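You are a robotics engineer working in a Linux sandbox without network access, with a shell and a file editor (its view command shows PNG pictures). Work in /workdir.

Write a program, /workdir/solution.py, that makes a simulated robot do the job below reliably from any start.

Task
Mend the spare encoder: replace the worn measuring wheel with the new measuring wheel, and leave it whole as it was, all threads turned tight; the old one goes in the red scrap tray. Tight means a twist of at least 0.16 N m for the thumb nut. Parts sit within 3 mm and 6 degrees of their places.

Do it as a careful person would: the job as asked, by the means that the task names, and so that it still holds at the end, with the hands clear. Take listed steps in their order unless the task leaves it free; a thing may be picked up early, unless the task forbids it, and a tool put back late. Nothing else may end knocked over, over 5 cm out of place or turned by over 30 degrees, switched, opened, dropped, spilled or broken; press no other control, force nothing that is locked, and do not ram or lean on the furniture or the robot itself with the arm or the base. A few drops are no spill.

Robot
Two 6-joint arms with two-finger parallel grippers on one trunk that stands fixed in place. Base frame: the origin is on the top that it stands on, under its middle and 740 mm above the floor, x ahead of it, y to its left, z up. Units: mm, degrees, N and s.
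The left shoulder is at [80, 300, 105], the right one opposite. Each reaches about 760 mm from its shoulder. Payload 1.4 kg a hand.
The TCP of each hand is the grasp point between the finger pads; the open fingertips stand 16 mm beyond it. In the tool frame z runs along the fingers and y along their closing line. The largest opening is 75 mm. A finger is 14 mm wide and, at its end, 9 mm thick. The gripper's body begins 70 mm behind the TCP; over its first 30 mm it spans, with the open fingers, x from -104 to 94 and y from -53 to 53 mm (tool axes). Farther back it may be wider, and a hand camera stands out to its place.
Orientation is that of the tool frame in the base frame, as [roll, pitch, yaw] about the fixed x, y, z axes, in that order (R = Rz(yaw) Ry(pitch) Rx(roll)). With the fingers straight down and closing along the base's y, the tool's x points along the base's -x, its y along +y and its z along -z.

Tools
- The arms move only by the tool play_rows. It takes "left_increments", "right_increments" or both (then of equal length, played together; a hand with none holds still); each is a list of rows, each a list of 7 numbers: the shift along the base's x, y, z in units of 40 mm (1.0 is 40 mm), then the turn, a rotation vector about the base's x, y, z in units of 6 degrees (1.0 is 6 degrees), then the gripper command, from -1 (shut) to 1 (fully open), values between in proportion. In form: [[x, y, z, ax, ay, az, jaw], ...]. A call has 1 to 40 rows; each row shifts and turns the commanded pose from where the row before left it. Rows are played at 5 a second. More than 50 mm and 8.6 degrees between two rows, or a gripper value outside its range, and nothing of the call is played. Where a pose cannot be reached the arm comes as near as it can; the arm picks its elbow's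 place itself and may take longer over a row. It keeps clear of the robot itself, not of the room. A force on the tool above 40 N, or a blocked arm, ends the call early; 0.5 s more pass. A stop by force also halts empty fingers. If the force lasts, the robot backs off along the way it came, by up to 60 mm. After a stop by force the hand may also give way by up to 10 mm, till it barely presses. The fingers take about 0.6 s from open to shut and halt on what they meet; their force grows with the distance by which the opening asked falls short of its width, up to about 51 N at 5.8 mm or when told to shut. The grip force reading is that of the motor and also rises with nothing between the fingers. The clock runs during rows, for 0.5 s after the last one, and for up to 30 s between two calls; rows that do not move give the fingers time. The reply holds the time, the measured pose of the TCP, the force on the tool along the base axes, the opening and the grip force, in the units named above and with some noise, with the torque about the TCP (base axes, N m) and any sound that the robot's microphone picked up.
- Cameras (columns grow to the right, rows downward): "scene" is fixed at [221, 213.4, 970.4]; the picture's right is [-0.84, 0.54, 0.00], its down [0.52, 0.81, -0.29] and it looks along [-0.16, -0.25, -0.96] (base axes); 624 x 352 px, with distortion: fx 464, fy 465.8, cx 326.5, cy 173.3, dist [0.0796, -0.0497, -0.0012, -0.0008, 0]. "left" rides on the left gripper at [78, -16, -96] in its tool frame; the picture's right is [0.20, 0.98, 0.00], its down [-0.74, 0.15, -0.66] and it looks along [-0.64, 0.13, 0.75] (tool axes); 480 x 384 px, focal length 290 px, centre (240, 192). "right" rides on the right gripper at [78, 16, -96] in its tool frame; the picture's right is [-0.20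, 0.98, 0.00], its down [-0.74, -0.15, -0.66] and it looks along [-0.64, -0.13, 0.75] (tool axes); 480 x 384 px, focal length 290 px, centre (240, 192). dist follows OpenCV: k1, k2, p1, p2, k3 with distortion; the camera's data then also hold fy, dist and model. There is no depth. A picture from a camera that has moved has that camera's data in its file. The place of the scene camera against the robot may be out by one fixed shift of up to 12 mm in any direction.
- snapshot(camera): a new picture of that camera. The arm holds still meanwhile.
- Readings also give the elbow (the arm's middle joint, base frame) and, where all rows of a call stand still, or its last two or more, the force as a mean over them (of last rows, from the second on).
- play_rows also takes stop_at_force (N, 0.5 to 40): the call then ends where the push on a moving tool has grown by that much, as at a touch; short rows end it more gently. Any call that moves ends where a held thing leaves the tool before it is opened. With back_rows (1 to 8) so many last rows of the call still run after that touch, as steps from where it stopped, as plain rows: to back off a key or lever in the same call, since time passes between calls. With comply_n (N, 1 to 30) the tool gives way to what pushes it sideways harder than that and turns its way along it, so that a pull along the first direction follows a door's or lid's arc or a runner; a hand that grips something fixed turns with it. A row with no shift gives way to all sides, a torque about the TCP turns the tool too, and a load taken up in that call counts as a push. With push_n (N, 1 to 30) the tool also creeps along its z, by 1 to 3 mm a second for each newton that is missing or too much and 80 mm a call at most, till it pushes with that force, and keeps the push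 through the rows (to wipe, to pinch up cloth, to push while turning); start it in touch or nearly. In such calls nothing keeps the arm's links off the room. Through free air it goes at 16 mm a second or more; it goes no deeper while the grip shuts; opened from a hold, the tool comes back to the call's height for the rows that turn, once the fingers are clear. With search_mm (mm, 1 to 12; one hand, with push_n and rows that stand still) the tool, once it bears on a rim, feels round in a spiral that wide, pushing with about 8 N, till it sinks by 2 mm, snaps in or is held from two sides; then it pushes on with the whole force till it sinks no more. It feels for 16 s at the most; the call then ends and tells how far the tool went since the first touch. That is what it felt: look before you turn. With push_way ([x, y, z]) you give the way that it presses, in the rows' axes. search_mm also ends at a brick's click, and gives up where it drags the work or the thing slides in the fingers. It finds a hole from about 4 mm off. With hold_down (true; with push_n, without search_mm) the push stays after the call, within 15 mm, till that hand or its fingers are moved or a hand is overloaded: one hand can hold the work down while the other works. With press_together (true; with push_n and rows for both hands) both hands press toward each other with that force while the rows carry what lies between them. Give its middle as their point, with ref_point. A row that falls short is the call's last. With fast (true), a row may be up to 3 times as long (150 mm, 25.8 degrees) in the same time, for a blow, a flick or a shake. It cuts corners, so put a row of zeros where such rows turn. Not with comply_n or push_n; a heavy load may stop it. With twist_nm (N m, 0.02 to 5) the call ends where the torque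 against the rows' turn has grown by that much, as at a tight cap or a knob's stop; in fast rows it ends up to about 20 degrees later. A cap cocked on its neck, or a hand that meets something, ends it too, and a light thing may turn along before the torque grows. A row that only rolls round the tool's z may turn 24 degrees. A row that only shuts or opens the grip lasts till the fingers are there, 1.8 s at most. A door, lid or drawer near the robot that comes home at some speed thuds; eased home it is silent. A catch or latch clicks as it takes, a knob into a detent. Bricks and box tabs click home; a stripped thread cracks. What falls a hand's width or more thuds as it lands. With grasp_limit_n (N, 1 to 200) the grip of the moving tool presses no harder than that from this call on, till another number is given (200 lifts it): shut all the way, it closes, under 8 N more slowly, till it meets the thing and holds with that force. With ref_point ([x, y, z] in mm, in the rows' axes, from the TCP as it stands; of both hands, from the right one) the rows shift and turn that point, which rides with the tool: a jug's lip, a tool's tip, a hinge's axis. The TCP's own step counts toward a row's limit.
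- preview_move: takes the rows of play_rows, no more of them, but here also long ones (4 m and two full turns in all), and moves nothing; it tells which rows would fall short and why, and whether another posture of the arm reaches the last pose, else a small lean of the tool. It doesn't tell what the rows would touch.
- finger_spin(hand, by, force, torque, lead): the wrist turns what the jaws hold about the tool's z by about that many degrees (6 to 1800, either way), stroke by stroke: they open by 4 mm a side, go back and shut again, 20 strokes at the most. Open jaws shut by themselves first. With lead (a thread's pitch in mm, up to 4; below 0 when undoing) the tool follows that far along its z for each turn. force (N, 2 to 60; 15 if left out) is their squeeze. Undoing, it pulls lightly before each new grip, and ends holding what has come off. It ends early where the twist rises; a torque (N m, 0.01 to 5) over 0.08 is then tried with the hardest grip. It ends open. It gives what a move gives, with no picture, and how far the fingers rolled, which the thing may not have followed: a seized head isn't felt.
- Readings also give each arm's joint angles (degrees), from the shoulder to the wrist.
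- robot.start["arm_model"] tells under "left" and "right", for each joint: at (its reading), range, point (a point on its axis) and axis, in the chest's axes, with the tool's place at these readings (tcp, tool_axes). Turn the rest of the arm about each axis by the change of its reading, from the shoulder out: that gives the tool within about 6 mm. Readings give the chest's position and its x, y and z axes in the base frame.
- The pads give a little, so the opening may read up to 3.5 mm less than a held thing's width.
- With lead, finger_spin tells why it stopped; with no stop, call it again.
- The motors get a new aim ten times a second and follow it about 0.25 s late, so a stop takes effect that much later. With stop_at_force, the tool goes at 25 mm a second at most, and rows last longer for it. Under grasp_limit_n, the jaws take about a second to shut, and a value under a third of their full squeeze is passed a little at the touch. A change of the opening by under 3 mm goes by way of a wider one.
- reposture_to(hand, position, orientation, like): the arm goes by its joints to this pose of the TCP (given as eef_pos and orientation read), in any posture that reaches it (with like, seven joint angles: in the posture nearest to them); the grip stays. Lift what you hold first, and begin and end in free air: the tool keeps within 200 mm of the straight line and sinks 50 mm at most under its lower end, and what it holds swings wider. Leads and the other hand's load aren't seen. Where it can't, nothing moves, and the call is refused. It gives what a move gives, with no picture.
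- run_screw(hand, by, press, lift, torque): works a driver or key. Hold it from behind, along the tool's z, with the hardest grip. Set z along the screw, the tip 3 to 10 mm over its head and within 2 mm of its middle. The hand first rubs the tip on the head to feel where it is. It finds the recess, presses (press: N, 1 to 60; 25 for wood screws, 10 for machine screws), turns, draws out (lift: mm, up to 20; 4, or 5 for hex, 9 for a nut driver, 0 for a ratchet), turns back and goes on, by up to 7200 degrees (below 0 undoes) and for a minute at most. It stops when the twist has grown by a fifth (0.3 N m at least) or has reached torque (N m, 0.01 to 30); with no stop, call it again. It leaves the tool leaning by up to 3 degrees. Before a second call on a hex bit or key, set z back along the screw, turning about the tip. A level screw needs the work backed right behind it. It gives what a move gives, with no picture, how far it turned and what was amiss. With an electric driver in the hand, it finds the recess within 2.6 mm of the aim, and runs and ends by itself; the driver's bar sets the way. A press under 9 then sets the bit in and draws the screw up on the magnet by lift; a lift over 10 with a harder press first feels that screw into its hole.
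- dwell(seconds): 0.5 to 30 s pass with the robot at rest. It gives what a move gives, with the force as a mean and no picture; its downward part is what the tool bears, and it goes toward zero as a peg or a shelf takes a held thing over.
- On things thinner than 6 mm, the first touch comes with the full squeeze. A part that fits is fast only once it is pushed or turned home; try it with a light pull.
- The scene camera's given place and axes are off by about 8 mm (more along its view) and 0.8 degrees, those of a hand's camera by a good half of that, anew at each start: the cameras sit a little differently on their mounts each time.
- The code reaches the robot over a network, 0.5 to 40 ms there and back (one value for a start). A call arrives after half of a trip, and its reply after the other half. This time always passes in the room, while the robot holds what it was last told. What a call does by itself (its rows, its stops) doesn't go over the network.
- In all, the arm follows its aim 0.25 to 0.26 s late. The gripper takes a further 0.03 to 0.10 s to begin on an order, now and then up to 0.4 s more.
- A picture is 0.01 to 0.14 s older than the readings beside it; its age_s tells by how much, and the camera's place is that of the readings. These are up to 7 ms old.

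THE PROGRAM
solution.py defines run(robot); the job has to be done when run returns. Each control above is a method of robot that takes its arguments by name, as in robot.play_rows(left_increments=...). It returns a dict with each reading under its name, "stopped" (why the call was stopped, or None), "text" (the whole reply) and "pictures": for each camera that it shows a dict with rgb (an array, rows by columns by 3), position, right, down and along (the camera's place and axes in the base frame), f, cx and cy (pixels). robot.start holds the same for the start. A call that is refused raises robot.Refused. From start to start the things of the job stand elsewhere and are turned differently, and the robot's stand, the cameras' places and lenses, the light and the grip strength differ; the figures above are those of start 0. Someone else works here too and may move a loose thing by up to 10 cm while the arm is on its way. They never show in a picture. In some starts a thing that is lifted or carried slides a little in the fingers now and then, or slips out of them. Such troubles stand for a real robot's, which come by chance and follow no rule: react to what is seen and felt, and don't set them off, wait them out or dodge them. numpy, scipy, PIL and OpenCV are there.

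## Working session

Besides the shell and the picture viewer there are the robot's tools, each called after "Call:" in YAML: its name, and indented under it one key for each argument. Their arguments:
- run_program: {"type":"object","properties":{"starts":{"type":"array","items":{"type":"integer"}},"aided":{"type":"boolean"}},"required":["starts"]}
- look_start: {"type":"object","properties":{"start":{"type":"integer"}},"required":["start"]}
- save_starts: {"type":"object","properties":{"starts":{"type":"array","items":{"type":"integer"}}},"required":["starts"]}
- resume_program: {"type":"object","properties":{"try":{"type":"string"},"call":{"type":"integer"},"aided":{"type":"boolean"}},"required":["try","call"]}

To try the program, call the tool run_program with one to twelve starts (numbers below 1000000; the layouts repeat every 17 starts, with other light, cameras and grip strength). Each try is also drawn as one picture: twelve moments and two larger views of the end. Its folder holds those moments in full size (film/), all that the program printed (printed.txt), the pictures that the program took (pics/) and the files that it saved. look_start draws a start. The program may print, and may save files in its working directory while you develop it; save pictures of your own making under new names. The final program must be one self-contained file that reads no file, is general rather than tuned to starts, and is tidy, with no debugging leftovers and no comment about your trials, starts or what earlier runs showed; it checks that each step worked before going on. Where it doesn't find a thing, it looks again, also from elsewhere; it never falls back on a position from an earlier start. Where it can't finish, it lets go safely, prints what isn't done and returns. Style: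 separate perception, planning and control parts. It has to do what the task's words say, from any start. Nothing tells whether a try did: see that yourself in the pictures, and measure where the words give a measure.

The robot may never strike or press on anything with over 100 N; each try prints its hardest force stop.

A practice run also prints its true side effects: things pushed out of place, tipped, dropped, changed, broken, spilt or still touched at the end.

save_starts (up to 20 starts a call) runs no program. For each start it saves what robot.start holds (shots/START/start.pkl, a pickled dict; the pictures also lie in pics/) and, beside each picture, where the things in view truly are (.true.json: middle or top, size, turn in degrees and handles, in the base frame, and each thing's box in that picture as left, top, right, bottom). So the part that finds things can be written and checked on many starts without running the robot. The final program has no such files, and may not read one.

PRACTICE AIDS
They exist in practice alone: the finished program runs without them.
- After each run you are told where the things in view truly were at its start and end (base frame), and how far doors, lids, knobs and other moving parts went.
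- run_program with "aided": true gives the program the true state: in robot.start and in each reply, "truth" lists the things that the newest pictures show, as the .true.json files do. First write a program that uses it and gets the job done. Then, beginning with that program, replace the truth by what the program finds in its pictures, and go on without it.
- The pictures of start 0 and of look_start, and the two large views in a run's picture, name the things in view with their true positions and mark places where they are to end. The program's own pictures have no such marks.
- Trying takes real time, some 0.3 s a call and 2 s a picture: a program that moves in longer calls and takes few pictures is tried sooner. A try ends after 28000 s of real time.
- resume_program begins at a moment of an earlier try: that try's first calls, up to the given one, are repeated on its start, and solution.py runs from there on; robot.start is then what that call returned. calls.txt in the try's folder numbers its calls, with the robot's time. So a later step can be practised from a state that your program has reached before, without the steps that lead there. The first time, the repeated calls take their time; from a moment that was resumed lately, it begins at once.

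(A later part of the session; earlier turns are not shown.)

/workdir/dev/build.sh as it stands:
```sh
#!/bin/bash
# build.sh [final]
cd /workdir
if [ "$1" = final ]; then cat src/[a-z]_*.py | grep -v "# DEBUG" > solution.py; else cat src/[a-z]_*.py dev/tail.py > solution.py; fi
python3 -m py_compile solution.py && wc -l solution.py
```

```bash
cd /workdir && sed -n 330,610p src/z_job.py
```

```text
        if part.hex_bore and is_upright(found):
            flat = bearing(find_bore(picture, hand.camera, found)[0][:3, 0])
        fallback = nudged(grip, part.middle(found) - part.middle(expected))
        grip = self.hover([*layout.grips(hand.side, part, found, flat, grip)[:30], fallback], 40)
        if grip is None:
            raise Retry(f"the {hand.side} arm finds no way to the {part.name}")
        layout.failed_grips.append(grip)
        hand.lower(grip, grip[2, 3] + 17, step=12)
        shift = part.middle(self.sight_on_table(part, found, 14)[1]) - part.middle(found)
        grip, found = nudged(grip, shift), nudged(found, shift)
        if layout.clearance(hand.side, grip, layout.obstacles(part, part.footing(found)), hand.opening) < 6:
            hand.grip(part.width_when(found) + 9)
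        self.lower_round(part, grip, part.lowest(found))
        del layout.places[part]
        layout.laid.discard(part)
        hand.grasp(part, found @ pose(turn=(0, 0, bearing(hand.tool[:3, 1] @ found[:3, :3]))))
        layout.failed_grips.clear()
        hand.rise(grip[2, 3] + 20)
        self.sight_load(hand.look())

    def reach_for_seated(self, part, heading):
        hand, layout = self.hand, self.layout
        hand.asked_opening = opening_for(part.grip_width)
        self.visit_encoder()
        grip = tool_at(layout.places[part], heading, stance_for(part, part.grip_lean))
        hand.move(raised(grip, layout.safe_height(place_of(grip), FINGER_REACH) - grip[2, 3]))
        hand.lower(grip, grip[2, 3] + 18, step=12)
        self.sight_encoder()
        self.lower_round(part, grip)
        return grip

    def lift_off(self, part):
        hand, layout = self.hand, self.layout
        self.reach_for_seated(part, square_heading(self.natural_heading(), layout.shaft_flat))
        hand.grasp(part, pose(layout.places.pop(part), (0, 0, layout.shaft_flat)))
        self.lift_clear()

    def lift_clear(self):
        hand = self.hand
        if not hand.rise(STUD_TOP + 6 + hand.hang, speed=30):
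            raise Retry(f"the {hand.load.name} does not come off the spindle")

    def take(self, part, hand):
        """Get a part into this hand, in the grip that suits the work on the encoder."""
        if self.layout.on_spindle(part):
            self.use(hand)
            return self.unscrew() if part is NUT else self.lift_off(part)
        for _ in range(6):
            self.take_from_table(part, hand)
            if self.hand is hand and self.grip_is_true():
                return None
            self.lay_aside(hand)
        raise Retry(f"the {part.name} does not sit well in the fingers")

    def grip_is_true(self):
        hand, stance = self.hand, stance_with(self.hand.hold)
        if hand.load is WORN_WHEEL:
            return abs(wrapped(lean_of(stance), 180)) < 25
        askew = difference(stance_for(hand.load, hand.load.grip_lean), stance)
        return length(askew[3:]) < 10 and length(askew[:3]) < 7

    def set_down(self, tool):
        """Lower the load at this pose of the tool until it is borne, and let go; returns the load's pose."""
        hand, part, layout = self.hand, self.hand.load, self.layout
        hand.lower(tool, tool[2, 3] + 20, step=15)
        if not hand.lower(tool, tool[2, 3] - 15, step=5):
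            raise Retry(f"nothing bears the {part.name}")
        laid = hand.carried
        print("set down", part.footing(laid), round(tilt_of(laid)))  # DEBUG
        layout.places[part] = part.footing(laid) * [1, 1, 0]
        layout.tumbled = layout.tumbled | {part} if tilt_of(laid) > 15 else layout.tumbled - {part}
        hand.ease_off()
        hand.release()
        layout.laid.add(part)
        hand.rise(hand.height + 30)
        return laid

    def lay_aside(self, next_hand):
        """Lay what is held on the table, where that hand can take it."""
        self.set_down(self.hover_with_load(self.layout.parking_place(self.hand.side, next_hand.side), 30))

    def put_in_tray(self):
        hand, part, layout = self.hand, self.hand.load, self.layout
        for _ in range(5):
            expected = layout.places[TRAY]
            tool = self.hover_with_load(expected + [0, 0, TRAY.floor], 85)
            picture = hand.look()
            self.sight_load(picture)
            self.search(TRAY, (picture, hand.camera))
            if length(layout.places[TRAY] - expected) < 12 and length((place_of(hand.tool) - expected)[:2]) < 40:
                laid = self.set_down(nudged(tool, layout.places[TRAY] - expected))
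                way_up = pose(turn=(180 * (tilt_of(laid) > 90), 0, 0))
                at_rest = part.set_on(layout.places[part] + [0, 0, TRAY.floor], way_up)
                picture, _ = self.sight_on_table(part, at_rest, 30)
                return self.search(TRAY, (picture, hand.camera))
        raise Retry("the tray's place stays uncertain")

    # ----- work on the spindle

    def pose_on_axis(self, height, heading):
        """The tool's pose, near this heading, that holds the load upright on the encoder's axis."""
        hand = self.hand
        angle = heading - heading_of(hand.tool) + bearing(hand.carried[:3, 0])
        if hand.load.hex_bore:
            angle += wrapped(self.layout.shaft_flat - angle, 60)
        return pose(self.layout.on_axis(height), (0, 0, angle)) @ inverse(hand.hold)

    def bring_over_stud(self, heading):
        """Line the load up just above the stud; returns the tool's pose there."""
        hand = self.hand
        self.go(self.pose_on_axis(STUD_TOP + 12 + hand.droop, heading))
        for _ in range(2):
            self.sight_encoder()
            if not self.grip_is_true():
                raise Retry(f"the {hand.load.name} has slid in the fingers")
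            line = self.pose_on_axis(STUD_TOP + 5, heading_of(hand.tool))
            hand.lower(line, line[2, 3], step=4)
        print("miss", difference(hand.tool, line))  # DEBUG
        hand.settle(line, 1.2, 1.5)
        return line

    def slide_on(self):
        hand, part = self.hand, self.hand.load
        line, heights = self.bring_over_stud(self.natural_heading()), []
        for _ in range(8):
            hand.lower(line, part.seat + hand.hang - 6, gain=0.5)
            height = hand.carried[2, 3]
            print("gap", round(height - part.seat, 1), difference(hand.tool, line))  # DEBUG
            stalled = sum(earlier < height + 1 for earlier in heights)
            heights.append(height)
            if stalled > 2 or self.layout.from_axis(place_of(hand.carried)) > 7:
                break
            # A wheel that binds on the shaft is twisted by the fingers, and slides home when they open.
            if height < (max(part.seat + 4.5, SHAFT_TOP - 2) if stalled else part.seat + 1.5):
                return self.let_go_on_spindle(part)
            if stalled and height > STUD_TOP - 5:
                hand.learn_depth(STUD_TOP)
                self.lift_clear()
                line, heights = self.bring_over_stud(self.natural_heading()), []
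            elif stalled == 2 and part.hex_bore and height < SHAFT_TOP + 7:
                hand.roll_till_it_sinks()
                line = nudged(line, turn=(0, 0, heading_of(hand.tool) - heading_of(line)), pivot=self.layout.on_axis(0))
            else:
                hand.wiggle(3, 5, 1.5)
        raise Retry(f"the {part.name} does not go down the spindle")

    def let_go_on_spindle(self, part):
        if self.hand.load:
            self.hand.release()
        self.withdraw()
        self.layout.places.pop(part, None)
        self.visit_encoder(part)
        if not self.layout.seated(part):
            raise Retry(f"the {part.name} does not sit in its place")

    def unscrew(self):
        hand = self.hand
        grip = self.reach_for_seated(NUT, self.natural_heading() - STROKE / 2)
        hand.grip(SHUT)
        lead = difference(grip, hand.aim)
        del self.layout.places[NUT]
        for _ in range(MOST_STROKES):
            hand.move(*hand.turning(STROKE))
            if hand.comes_up():
                hand.load, hand.hold = NUT, inverse(stance_for(NUT, NUT.grip_lean))
                return self.lift_clear()
            grip = raised(grip, PITCH * STROKE / 360)
            lead = hand.regrip(grip, lead, opening_for(NUT.grip_width))
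        raise Retry("the thumb nut does not come off")

    def start_thread(self, heading):
        """Press the nut on the stud and turn it until a light pull no longer lifts it."""
        hand = self.hand
        for _ in range(4):
            line = self.bring_over_stud(heading)
            hand.lower(line, NUT.seat + hand.hang, step=3, gain=0.4)
            print("nut at", place_of(hand.carried) - self.layout.on_axis(0))  # DEBUG
            hand.move(*hand.turning(-STROKE))
            print("nut at", place_of(hand.carried) - self.layout.on_axis(0))  # DEBUG
            hand.relax()
            if not hand.comes_up():
                hand.load = None
                return
            self.lift_clear()
        raise Retry("the thumb nut does not take the thread")

    def screw_on(self):
        hand, heading = self.hand, self.natural_heading() + STROKE / 2
        self.start_thread(heading)
        stance = stance_for(NUT, NUT.grip_lean)
        grip, lead = tool_at(self.layout.on_axis(THREAD_START), heading, stance), np.zeros(6)
        for _ in range(MOST_STROKES):
            lead = hand.regrip(grip, lead, opening_for(NUT.grip_width))
            if hand.move(*hand.turning(-STROKE), twist_nm=SNUG_TWIST):
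                hand.regrip(nudged(grip, turn=(0, 0, -40)), lead, opening_for(NUT.grip_width))
                before = heading_of(hand.tool)  # DEBUG
                hitch = hand.move(*hand.turning(-70, 2), twist_nm=FINAL_TWIST)
                print("final", _, hitch, before - heading_of(hand.tool))  # DEBUG
                if hitch and "torque" in hitch:
                    return self.let_go_on_spindle(NUT)
            grip = raised(grip, -min(PITCH * STROKE / 360, grip[2, 3] - NUT.seat - stance[2, 3]))
        raise Retry("the thumb nut does not come tight")

    # ----- the steps, each of which can begin from wherever its part is

    def take_off(self, part):
        if self.layout.from_axis(self.layout.places[part]) < 80:
            self.take(part, self.fitter)
            self.lay_aside(self.fitter)

    def scrap(self, part):
        """A part that has fallen into the tray is set down in it properly, if it can be got hold of."""
        if not self.layout.in_tray(part) or (part not in self.layout.laid and self.attempt < 5):
            self.take(part, self.hands_for(self.layout.places[TRAY])[0])
            self.put_in_tray()
        if not self.layout.in_tray(part):
            raise Retry(f"the {part.name} is not in the tray")

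    def fit(self, part):
        """A part that has caught on the spindle is taken off, since it can be gripped truly only on the table."""
        if not self.layout.seated(part):
            self.take_off(part)
            self.take(part, self.fitter)
            self.slide_on()

    def fasten(self, part):
        self.take(part, self.fitter)
        self.screw_on()

    def free_hand(self):
        self.withdraw()
        if self.hand.load:
            self.lay_aside(self.fitter)

    def persist(self, step, part):
        for self.attempt in range(TRIES):
            try:
                if self.attempt:
                    self.free_hand()
                if self.attempt > 1:
                    self.go_to_rest()
                if part not in self.layout.places:
                    self.locate(part)
                return step(part)
            except Retry as reason:
                print(f"Setback: {reason}.")
                self.layout.tumbled.add(part)
        raise Trouble(f"it failed {TRIES} times")

    def put_down_here(self):
        hand = self.hand
        if hand.load:
            self.set_down(raised(hand.tool, -hand.load.lowest(hand.carried)))

    def clear_off(self):
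        """Leave the hands empty and away from the work, as far as that can be done."""
        for action in (self.free_hand, self.go_to_rest, self.put_down_here, self.go_to_rest):
            try:
                action()
            except (Retry, Trouble, self.robot.Refused) as reason:
                print(f"The {self.hand.side} hand could not be cleared: {reason}.")


def run(robot):
    job = Job(robot)
    steps = [("take off", job.take_off, NUT), ("take off", job.take_off, WASHER), ("scrap", job.scrap, WORN_WHEEL),
             ("fit", job.fit, NEW_WHEEL), ("refit", job.fit, WASHER), ("tighten", job.fasten, NUT)]
    try:
        job.survey()
        while steps:
            job.persist(*steps[0][1:])
            steps.pop(0)
    except Exception as reason:     # whatever went wrong, the hands must still let go and clear off
        print(f"Stopped: {reason}.  Not done:", "; ".join(f"{verb} the {part.name}" for verb, _, part in steps))
    job.clear_off()
    if not steps:
        print("Done: the new wheel is on, the thumb nut is tight and the worn wheel is in the tray.")
```

```bash
cd /workdir && dev/build.sh
```

```text
2022 solution.py
```

Call:
run_program:
  starts: [421,431,424,426,408,409,410,411,412,413,415,416]

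```text
start 421: the program ran to its end; ended at 682 s after 440 calls; force stops 0; side effects: none; picture: runs/056_start421/film.png
truly, at the start (base frame, mm): new measuring wheel middle [14.0, 150.0, 12.0], turned -34.0 degrees; clamp washer middle [130.0, 30.0, 95.0], turned -90.0 degrees; thumb nut middle [130.0, 30.0, 111.0], turned -90.0 degrees; worn measuring wheel middle [130.0, 30.0, 78.0], turned -90.0 degrees; red scrap tray top [229.0, -109.0, 4.0], turned -109.0 degrees; scrap tray middle [229.0, -109.0, 14.0], turned -109.0 degrees
truly, at the end (base frame, mm): new measuring wheel middle [130.0, 30.0, 78.0], turned 31.0 degrees; clamp washer middle [130.0, 30.0, 95.0], turned -57.0 degrees; thumb nut middle [130.0, 30.0, 111.0], turned 15.0 degrees; worn measuring wheel middle [230.0, -108.0, 16.0], turned -101.0 degrees; red scrap tray top [229.0, -109.0, 4.0], turned -109.0 degrees; scrap tray middle [229.0, -109.0, 14.0], turned -109.0 degrees
Setback: the fingers did not get down to the washer.
Done: the new wheel is on, the thumb nut is tight and the worn wheel is in the tray.

start 431: the program ran to its end; ended at 749 s after 540 calls; force stops 0; side effects: none; picture: runs/056_start431/film.png
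truly, at the start (base frame, mm): new measuring wheel middle [122.0, 191.0, 12.0], turned -83.0 degrees; clamp washer middle [130.0, 30.0, 95.0], turned -90.0 degrees; thumb nut middle [130.0, 30.0, 111.0], turned -90.0 degrees; worn measuring wheel middle [130.0, 30.0, 78.0], turned -90.0 degrees; red scrap tray top [222.0, -146.0, 4.0], turned -88.0 degrees; scrap tray middle [222.0, -146.0, 14.0], turned -88.0 degrees
truly, at the end (base frame, mm): new measuring wheel middle [130.0, 30.0, 78.0], turned -149.0 degrees; clamp washer middle [130.0, 30.0, 95.0], turned -96.0 degrees; thumb nut middle [130.0, 30.0, 111.0], turned 29.0 degrees; worn measuring wheel middle [225.0, -146.0, 16.0], turned -103.0 degrees; red scrap tray top [223.0, -146.0, 4.0], turned -88.0 degrees; scrap tray middle [223.0, -146.0, 14.0], turned -88.0 degrees
Setback: the fingers did not get down to the new wheel.
Done: the new wheel is on, the thumb nut is tight and the worn wheel is in the tray.

start 424: the program ran to its end; ended at 693 s after 1255 calls; force stops 0; side effects: none; picture: runs/056_start424/film.png
truly, at the start (base frame, mm): new measuring wheel middle [45.0, 153.0, 12.0], turned -36.0 degrees; clamp washer middle [130.0, 30.0, 95.0], turned -90.0 degrees; thumb nut middle [130.0, 30.0, 111.0], turned -90.0 degrees; worn measuring wheel middle [130.0, 30.0, 78.0], turned -90.0 degrees; red scrap tray top [167.0, -160.0, 4.0], turned -97.0 degrees; scrap tray middle [167.0, -160.0, 14.0], turned -97.0 degrees
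truly, at the end (base frame, mm): new measuring wheel middle [44.0, 61.0, 12.0], turned 144.0 degrees; clamp washer middle [256.0, 69.0, 5.0], turned -72.0 degrees; thumb nut middle [204.0, 147.0, 11.0], turned -6.0 degrees; worn measuring wheel middle [174.0, -166.0, 16.0], turned -126.0 degrees; red scrap tray top [167.0, -160.0, 4.0], turned -97.0 degrees; scrap tray middle [167.0, -160.0, 14.0], turned -97.0 degrees
Setback: the new wheel slipped out of the fingers.
Setback: what looks like the new wheel lies out of reach.
Setback: the new wheel slipped out of the fingers.
Setback: the new wheel had first to be drawn out of a corner.
Setback: the left arm finds no way to the new wheel.
Setback: what looks like the new wheel lies out of reach.
Setback: the left arm finds no way to the new wheel.
Setback: what looks like the new wheel lies out of reach.
Setback: the left arm finds no way to the new wheel.
Setback: what looks like the new wheel lies out of reach.
Setback: the left arm finds no way to the new wheel.
Setback: what looks like the new wheel lies out of reach.
Stopped: it failed 12 times.  Not done: fit the new wheel; refit the washer; tighten the thumb nut

start 426: the program ran to its end; ended at 715 s after 388 calls; force stops 0; side effects: none; picture: runs/056_start426/film.png
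truly, at the start (base frame, mm): new measuring wheel middle [198.0, 184.0, 12.0], turned -65.0 degrees; clamp washer middle [130.0, 30.0, 95.0], turned -90.0 degrees; thumb nut middle [130.0, 30.0, 111.0], turned -90.0 degrees; worn measuring wheel middle [130.0, 30.0, 78.0], turned -90.0 degrees; red scrap tray top [190.0, -190.0, 4.0], turned -103.0 degrees; scrap tray middle [190.0, -190.0, 14.0], turned -103.0 degrees
truly, at the end (base frame, mm): new measuring wheel middle [130.0, 30.0, 78.0], turned -31.0 degrees; clamp washer middle [130.0, 30.0, 95.0], turned -97.0 degrees; thumb nut middle [130.0, 30.0, 111.0], turned 27.0 degrees; worn measuring wheel middle [195.0, -199.0, 16.0], turned -154.0 degrees; red scrap tray top [190.0, -190.0, 4.0], turned -103.0 degrees; scrap tray middle [190.0, -190.0, 14.0], turned -103.0 degrees
Done: the new wheel is on, the thumb nut is tight and the worn wheel is in the tray.

start 408: the program ran to its end; ended at 693 s after 403 calls; force stops 0; side effects: none; picture: runs/056_start408/film.png
truly, at the start (base frame, mm): new measuring wheel middle [151.0, 184.0, 12.0], turned -57.0 degrees; clamp washer middle [130.0, 30.0, 95.0], turned -90.0 degrees; thumb nut middle [130.0, 30.0, 111.0], turned -90.0 degrees; worn measuring wheel middle [130.0, 30.0, 78.0], turned -90.0 degrees; red scrap tray top [245.0, -165.0, 4.0], turned -91.0 degrees; scrap tray middle [245.0, -165.0, 14.0], turned -91.0 degrees
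truly, at the end (base frame, mm): new measuring wheel middle [130.0, 30.0, 78.0], turned -29.0 degrees; clamp washer middle [130.0, 29.0, 95.0], turned -38.0 degrees; thumb nut middle [130.0, 30.0, 111.0], turned 14.0 degrees; worn measuring wheel middle [249.0, -168.0, 16.0], turned -110.0 degrees; red scrap tray top [245.0, -165.0, 4.0], turned -91.0 degrees; scrap tray middle [245.0, -165.0, 14.0], turned -91.0 degrees
Setback: the washer is not where it was.
Done: the new wheel is on, the thumb nut is tight and the worn wheel is in the tray.

start 409: the program ran to its end; ended at 727 s after 396 calls; force stops 0; side effects: none; picture: runs/056_start409/film.png
truly, at the start (base frame, mm): new measuring wheel middle [198.0, 184.0, 12.0], turned -65.0 degrees; thumb nut middle [130.0, 30.0, 111.0], turned -90.0 degrees; worn measuring wheel middle [130.0, 30.0, 78.0], turned -90.0 degrees; red scrap tray top [190.0, -190.0, 4.0], turned -103.0 degrees; scrap tray middle [190.0, -190.0, 14.0], turned -103.0 degrees
truly, at the end (base frame, mm): new measuring wheel middle [130.0, 30.0, 78.0], turned -149.0 degrees; clamp washer middle [129.0, 30.0, 95.0], turned -94.0 degrees; thumb nut middle [130.0, 30.0, 111.0], turned 20.0 degrees; worn measuring wheel middle [197.0, -200.0, 16.0], turned -154.0 degrees; red scrap tray top [190.0, -190.0, 4.0], turned -103.0 degrees; scrap tray middle [190.0, -190.0, 14.0], turned -103.0 degrees
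Done: the new wheel is on, the thumb nut is tight and the worn wheel is in the tray.

start 410: the program ran to its end; ended at 642 s after 389 calls; force stops 0; side effects: none; picture: runs/056_start410/film.png
truly, at the start (base frame, mm): new measuring wheel middle [172.0, 182.0, 12.0], turned -63.0 degrees; clamp washer middle [130.0, 30.0, 95.0], turned -90.0 degrees; thumb nut middle [130.0, 30.0, 111.0], turned -90.0 degrees; worn measuring wheel middle [130.0, 30.0, 78.0], turned -90.0 degrees; red scrap tray top [228.0, -104.0, 4.0], turned -117.0 degrees; scrap tray middle [228.0, -104.0, 14.0], turned -117.0 degrees
truly, at the end (base frame, mm): new measuring wheel middle [130.0, 30.0, 78.0], turned -31.0 degrees; clamp washer middle [130.0, 30.0, 95.0], turned -100.0 degrees; thumb nut middle [130.0, 30.0, 111.0], turned 25.0 degrees; worn measuring wheel middle [230.0, -98.0, 16.0], turned -104.0 degrees; red scrap tray top [228.0, -104.0, 4.0], turned -117.0 degrees; scrap tray middle [228.0, -104.0, 14.0], turned -117.0 degrees
Done: the new wheel is on, the thumb nut is tight and the worn wheel is in the tray.

start 411: the program ran to its end; ended at 719 s after 480 calls; force stops 0; side effects: none; picture: runs/056_start411/film.png
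truly, at the start (base frame, mm): new measuring wheel middle [-1.0, 140.0, 12.0], turned -55.0 degrees; thumb nut middle [130.0, 30.0, 111.0], turned -90.0 degrees; worn measuring wheel middle [130.0, 30.0, 78.0], turned -90.0 degrees; red scrap tray top [108.0, -138.0, 4.0], turned -98.0 degrees; scrap tray middle [108.0, -138.0, 14.0], turned -98.0 degrees
truly, at the end (base frame, mm): new measuring wheel middle [130.0, 30.0, 78.0], turned 90.0 degrees; clamp washer middle [130.0, 30.0, 95.0], turned -130.0 degrees; thumb nut middle [130.0, 30.0, 111.0], turned 26.0 degrees; worn measuring wheel middle [111.0, -141.0, 16.0], turned -122.0 degrees; red scrap tray top [108.0, -138.0, 4.0], turned -98.0 degrees; scrap tray middle [108.0, -138.0, 14.0], turned -98.0 degrees
Setback: the washer slipped out of the fingers.
Setback: the washer slipped out of the fingers.
Done: the new wheel is on, the thumb nut is tight and the worn wheel is in the tray.

start 412: the program ran to its end; ended at 762 s after 430 calls; force stops 0; side effects: none; picture: runs/056_start412/film.png
truly, at the start (base frame, mm): new measuring wheel middle [203.0, 171.0, 12.0], turned -40.0 degrees; clamp washer middle [130.0, 30.0, 95.0], turned -90.0 degrees; thumb nut middle [130.0, 30.0, 111.0], turned -90.0 degrees; worn measuring wheel middle [130.0, 30.0, 78.0], turned -90.0 degrees; red scrap tray top [207.0, -195.0, 4.0], turned -101.0 degrees; scrap tray middle [207.0, -195.0, 14.0], turned -101.0 degrees
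truly, at the end (base frame, mm): new measuring wheel middle [130.0, 30.0, 78.0], turned -34.0 degrees; clamp washer middle [130.0, 30.0, 95.0], turned 4.0 degrees; thumb nut middle [130.0, 30.0, 111.0], turned 24.0 degrees; worn measuring wheel middle [208.0, -200.0, 16.0], turned -144.0 degrees; red scrap tray top [207.0, -195.0, 4.0], turned -101.0 degrees; scrap tray middle [207.0, -195.0, 14.0], turned -101.0 degrees
Setback: the washer is not where it was.
Done: the new wheel is on, the thumb nut is tight and the worn wheel is in the tray.

start 413: the program ran to its end; ended at 716 s after 433 calls; force stops 0; side effects: none; picture: runs/056_start413/film.png
truly, at the start (base frame, mm): new measuring wheel middle [142.0, 167.0, 12.0], turned -43.0 degrees; thumb nut middle [130.0, 30.0, 111.0], turned -90.0 degrees; worn measuring wheel middle [130.0, 30.0, 78.0], turned -90.0 degrees; red scrap tray top [239.0, -124.0, 4.0], turned -70.0 degrees; scrap tray middle [239.0, -124.0, 14.0], turned -70.0 degrees
truly, at the end (base frame, mm): new measuring wheel middle [130.0, 30.0, 78.0], turned -91.0 degrees; clamp washer middle [130.0, 30.0, 95.0], turned -99.0 degrees; thumb nut middle [130.0, 30.0, 111.0], turned 17.0 degrees; worn measuring wheel middle [242.0, -123.0, 16.0], turned -106.0 degrees; red scrap tray top [239.0, -124.0, 4.0], turned -70.0 degrees; scrap tray middle [239.0, -124.0, 14.0], turned -70.0 degrees
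Setback: the worn wheel slipped out of the fingers.
Setback: the new wheel is not where it was.
Done: the new wheel is on, the thumb nut is tight and the worn wheel is in the tray.

start 415: the program ran to its end; ended at 689 s after 433 calls; force stops 0; side effects: none; picture: runs/056_start415/film.png
truly, at the start (base frame, mm): new measuring wheel middle [32.0, 167.0, 12.0], turned -81.0 degrees; clamp washer middle [130.0, 30.0, 95.0], turned -90.0 degrees; thumb nut middle [130.0, 30.0, 111.0], turned -90.0 degrees; worn measuring wheel middle [130.0, 30.0, 78.0], turned -90.0 degrees; red scrap tray top [203.0, -133.0, 4.0], turned -91.0 degrees; scrap tray middle [203.0, -133.0, 14.0], turned -91.0 degrees
truly, at the end (base frame, mm): new measuring wheel middle [130.0, 30.0, 78.0], turned -30.0 degrees; clamp washer middle [130.0, 31.0, 95.0], turned -95.0 degrees; thumb nut middle [130.0, 30.0, 111.0], turned 28.0 degrees; worn measuring wheel middle [208.0, -131.0, 16.0], turned -100.0 degrees; red scrap tray top [203.0, -133.0, 4.0], turned -91.0 degrees; scrap tray middle [203.0, -133.0, 14.0], turned -91.0 degrees
Setback: the new wheel has slid in the fingers.
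Done: the new wheel is on, the thumb nut is tight and the worn wheel is in the tray.

start 416: the program ran to its end; ended at 718 s after 390 calls; force stops 0; side effects: none; picture: runs/056_start416/film.png
truly, at the start (base frame, mm): new measuring wheel middle [25.0, 147.0, 12.0], turned -57.0 degrees; thumb nut middle [130.0, 30.0, 111.0], turned -90.0 degrees; worn measuring wheel middle [130.0, 30.0, 78.0], turned -90.0 degrees; red scrap tray top [245.0, -125.0, 4.0], turned -105.0 degrees; scrap tray middle [245.0, -125.0, 14.0], turned -105.0 degrees
truly, at the end (base frame, mm): new measuring wheel middle [130.0, 30.0, 78.0], turned 89.0 degrees; clamp washer middle [130.0, 30.0, 95.0], turned -96.0 degrees; thumb nut middle [130.0, 30.0, 111.0], turned 28.0 degrees; worn measuring wheel middle [246.0, -128.0, 16.0], turned -106.0 degrees; red scrap tray top [245.0, -125.0, 4.0], turned -105.0 degrees; scrap tray middle [245.0, -125.0, 14.0], turned -105.0 degrees
Done: the new wheel is on, the thumb nut is tight and the worn wheel is in the tray.
```

View /workdir/runs/056_start424/film.png

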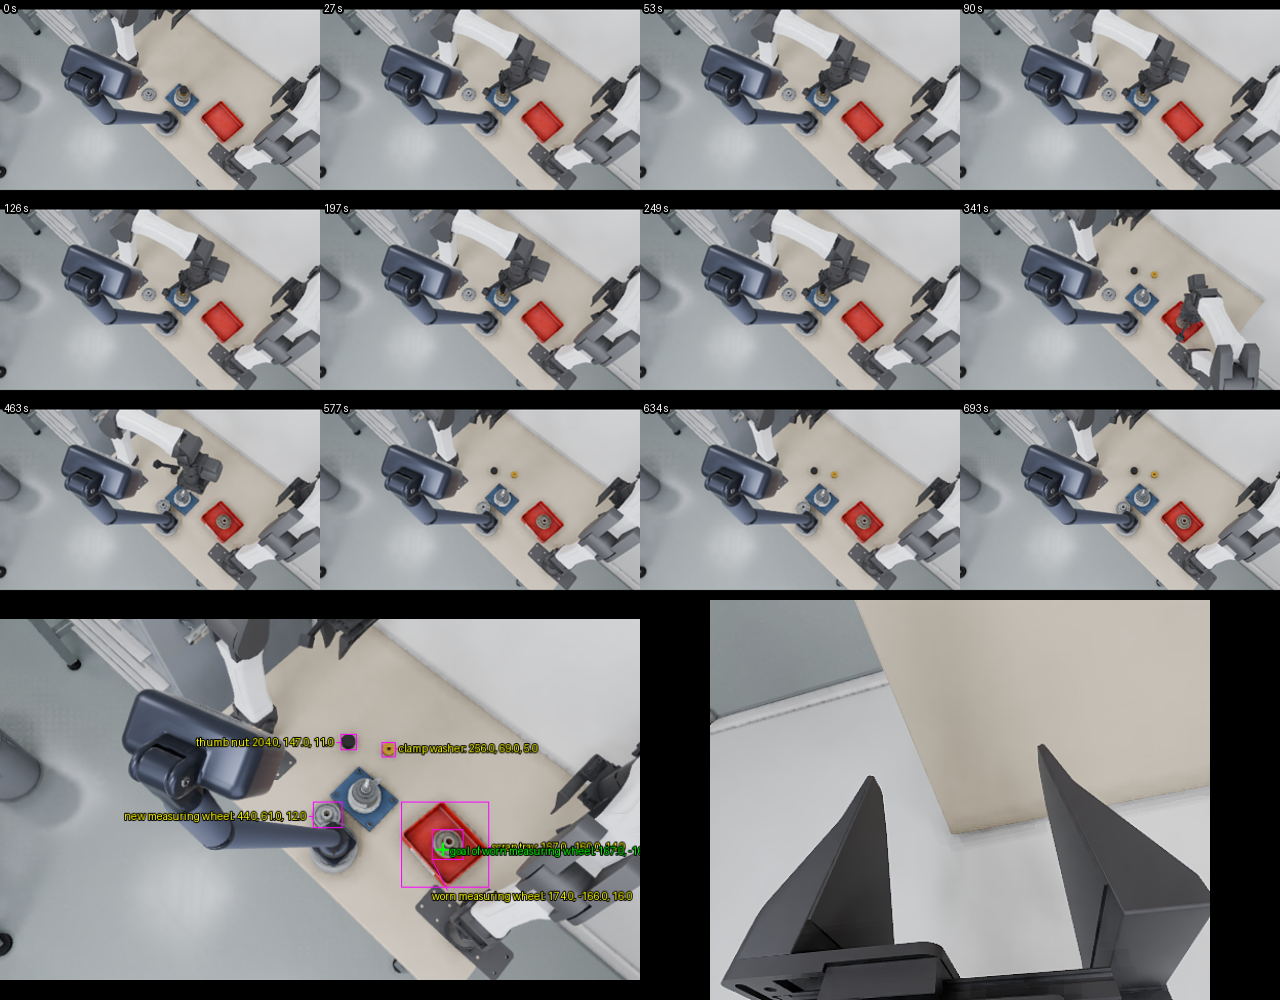

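```bash
cd /workdir && grep -n "##" runs/056_start424/trace.txt | sed -n '/slipped/,$p' | cut -c1-200 | head -120; grep -c . runs/056_start424/trace.txt; grep -h leant runs/056*/trace.txt | head
```

```text
350:## Setback: the new wheel slipped out of the fingers.
355:## fix [14.8 18.7 -4.4  2.5  0.3  0.4] 0.95 80
356:## spindle new wheel [ 0.9  0.1  8.8 -2.5 -0.8  0. ] 0.19 16
360:## spot new wheel [71.8 59.5  0. ] 0.53
430:## hover right [70.5 59.5 29.9] heading -90 lean 8 rank 4
433:## spot new wheel [70.8 49.6  0. ] 0.63
457:## lying new wheel [(41, 48, 42), (17, 89, 27), (13, 123, -139), (12, 58, 41), (2, 88, -90), (1, 90, 0), (1, 147, -119)] [64.1 65.6  3.6] [np.float64(0.6)]
496:## Setback: what looks like the new wheel lies out of reach.
500:## fix [16.9 18.3 -5.4  2.3  0.4  0.6] 0.93 80
501:## spindle new wheel [-1.6 -0.7  4.1  3.3  4.   0. ] 0.19 16
505:## spot new wheel [70.5 70.5  0. ] 0.51
508:## hover left [74.9 74.8 30. ] heading -46 lean 38 rank 1
511:## spot new wheel None 0.08
540:## lying new wheel [(33, 48, 43), (32, 48, 43), (13, 89, 54), (11, 138, -118), (11, 119, -121), (9, 34, 16), (9, 97, -140)] [69.3 67.1  1. ] [np.float64(0.89)]
542:## hover left [70.  68.5 36.5] heading -56 lean 36 rank 0
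545:## table new wheel [68.  66.2  2.2] 48 43 0.84 90
547:## hover left [68.7 67.6 37.6] heading -56 lean 35 rank 0
553:## table new wheel [65.9 65.6  1.5] 48 43 0.66 62
558:## miss [-0.2  0.6 -0.  -0.3 -0.1 -0.1] 0.0
561:## Setback: the new wheel slipped out of the fingers.
569:## fix [16.7 18.6 -5.1  2.3  0.4  0.6] 0.96 80
570:## spindle new wheel [-0.3  0.5 -0.7 -1.8 -0.1  0. ] 0.22 18
574:## spot new wheel [61.8 75.2  0. ] 0.93
592:## hover left [50.1 95.6 30. ] heading -42 lean 38 rank 0
595:## table new wheel [62.  76.5  0.8] 0 26 0.71 55
605:## hooked [ 2.   7.2  1.   1.6 -0.9  0.3] 9.1 [-0.7  0.7  0. ]
613:## Setback: the new wheel had first to be drawn out of a corner.
624:## hover left [54.4 80.8 30.8] heading 46 lean 38 rank 7
627:## spot new wheel None 0.31
629:## hover left [63.1 80.3 30.8] heading -46 lean 38 rank 0
632:## spot new wheel None 0.05
633:## lying new wheel [(48, 1, 31), (6, 155, -125), (6, 170, -140), (5, 151, 173), (4, 79, -51), (4, 148, 135), (3, 79, -40)] [49.7 66.2  3.4] [np.float64(0.83)]
634:## lying new wheel [(75, 1, -114), (6, 97, -91), (5, 169, -144), (5, 156, -121), (4, 148, 172), (2, 80, -51), (2, 143, 125)] [57.6 71.3  0.6] [np.float64(0.77)]
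637:## hover left [61.1 76.7 31.3] heading -31 lean 38 rank 1
640:## table new wheel [53.8 68.7  1.8] 1 52 0.81 58
665:## Setback: the left arm finds no way to the new wheel.
815:## Setback: what looks like the new wheel lies out of reach.
819:## fix [16.7 18.5 -5.1  2.3  0.5  0.6] 0.96 81
820:## spindle new wheel [-0.1  0.9 -2.1  0.1  0.  -0. ] 0.18 15
824:## spot new wheel [71.2 76.8  0. ] 0.54
826:## hover left [69.9 76.8 29.9] heading 90 lean 8 rank 0
829:## spot new wheel [72.4 63.6  0. ] 0.41
832:## hover left [76.8 67.9 30. ] heading -46 lean 38 rank 1
835:## spot new wheel None 0.06
836:## lying new wheel [(70, 0, 59), (16, 120, -178), (15, 158, -178), (13, 163, -104), (11, 154, -150), (11, 170, 74), (11, 170, 80)] [55.  65.6 -0.2] [np.float64(0.8)]
837:## lying new wheel [(97, 1, -119), (13, 157, 180), (10, 81, 54), (10, 155, -151), (10, 119, -176), (9, 159, 95), (9, 166, 86)] [57.4 69.5  0.1] [np.float64(0.78)]
840:## hover left [60.9 74.8 30.6] heading -31 lean 38 rank 1
843:## table new wheel [53.4 69.   1.9] 1 51 0.86 62
868:## Setback: the left arm finds no way to the new wheel.
1016:## Setback: what looks like the new wheel lies out of reach.
1020:## fix [16.8 18.4 -5.3  2.2  0.5  0.6] 0.92 80
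1021:## spindle new wheel [-0.8 -0.2  4.5  4.2  2.8  0. ] 0.2 17
1025:## spot new wheel [71.7 75.7  0. ] 0.54
1027:## hover left [70.3 75.7 29.9] heading 90 lean 8 rank 0
1030:## spot new wheel [72.7 65.   0. ] 0.41
1033:## hover left [77.  69.3 30. ] heading -46 lean 38 rank 1
1036:## spot new wheel None 0.06
1037:## lying new wheel [(72, 0, 118), (20, 28, -172), (14, 159, -176), (11, 170, 62), (11, 156, -147), (11, 169, 85), (11, 159, -100)] [55.3 65.9 -0.6] [np.float64(0.81)]
1038:## lying new wheel [(102, 1, -117), (18, 20, -171), (11, 156, 180), (11, 157, -145), (10, 166, 86), (9, 165, 72), (8, 162, 98)] [57.7 70.2  0.6] [np.float64(0.79)]
1041:## hover left [61.2 75.6 31.2] heading -31 lean 38 rank 1
1044:## table new wheel [53.9 68.8  1.6] 1 61 0.82 59
1069:## Setback: the left arm finds no way to the new wheel.
1217:## Setback: what looks like the new wheel lies out of reach.
1221:## fix [16.4 18.9 -4.7  2.3  0.6  0.5] 0.95 76
1222:## spindle new wheel [-0.6 -0.4  7.6  1.5  1.5  0. ] 0.17 15
1226:## spot new wheel [72.3 75.4  0. ] 0.54
1228:## hover left [70.9 75.4 29.9] heading 90 lean 8 rank 0
1231:## spot new wheel [74. 69.  0.] 0.39
1234:## hover left [78.3 73.4 30. ] heading -46 lean 38 rank 1
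1237:## spot new wheel None 0.08
1238:## lying new wheel [(69, 0, 67), (13, 159, -176), (13, 21, -166), (13, 163, -105), (12, 155, -149), (12, 172, 74), (12, 171, 87)] [54.3 66.3  0.1] [np.float64(0.79)]
1239:## lying new wheel [(98, 1, -122), (22, 12, -149), (16, 174, 88), (15, 173, 87), (11, 165, 94), (10, 159, 178), (9, 91, -36)] [57.  70.2  0.9] [np.float64(0.77)]
1242:## hover left [60.6 75.5 31.4] heading -31 lean 38 rank 1
1245:## table new wheel [53.2 68.9  1.5] 1 54 0.85 62
1268:## Setback: the left arm finds no way to the new wheel.
1388:## Setback: what looks like the new wheel lies out of reach.
1389:## Stopped: it failed 12 times.  Not done: fit the new wheel; refit the washer; tighten the thumb nut
1390:## real time 935
1390
```

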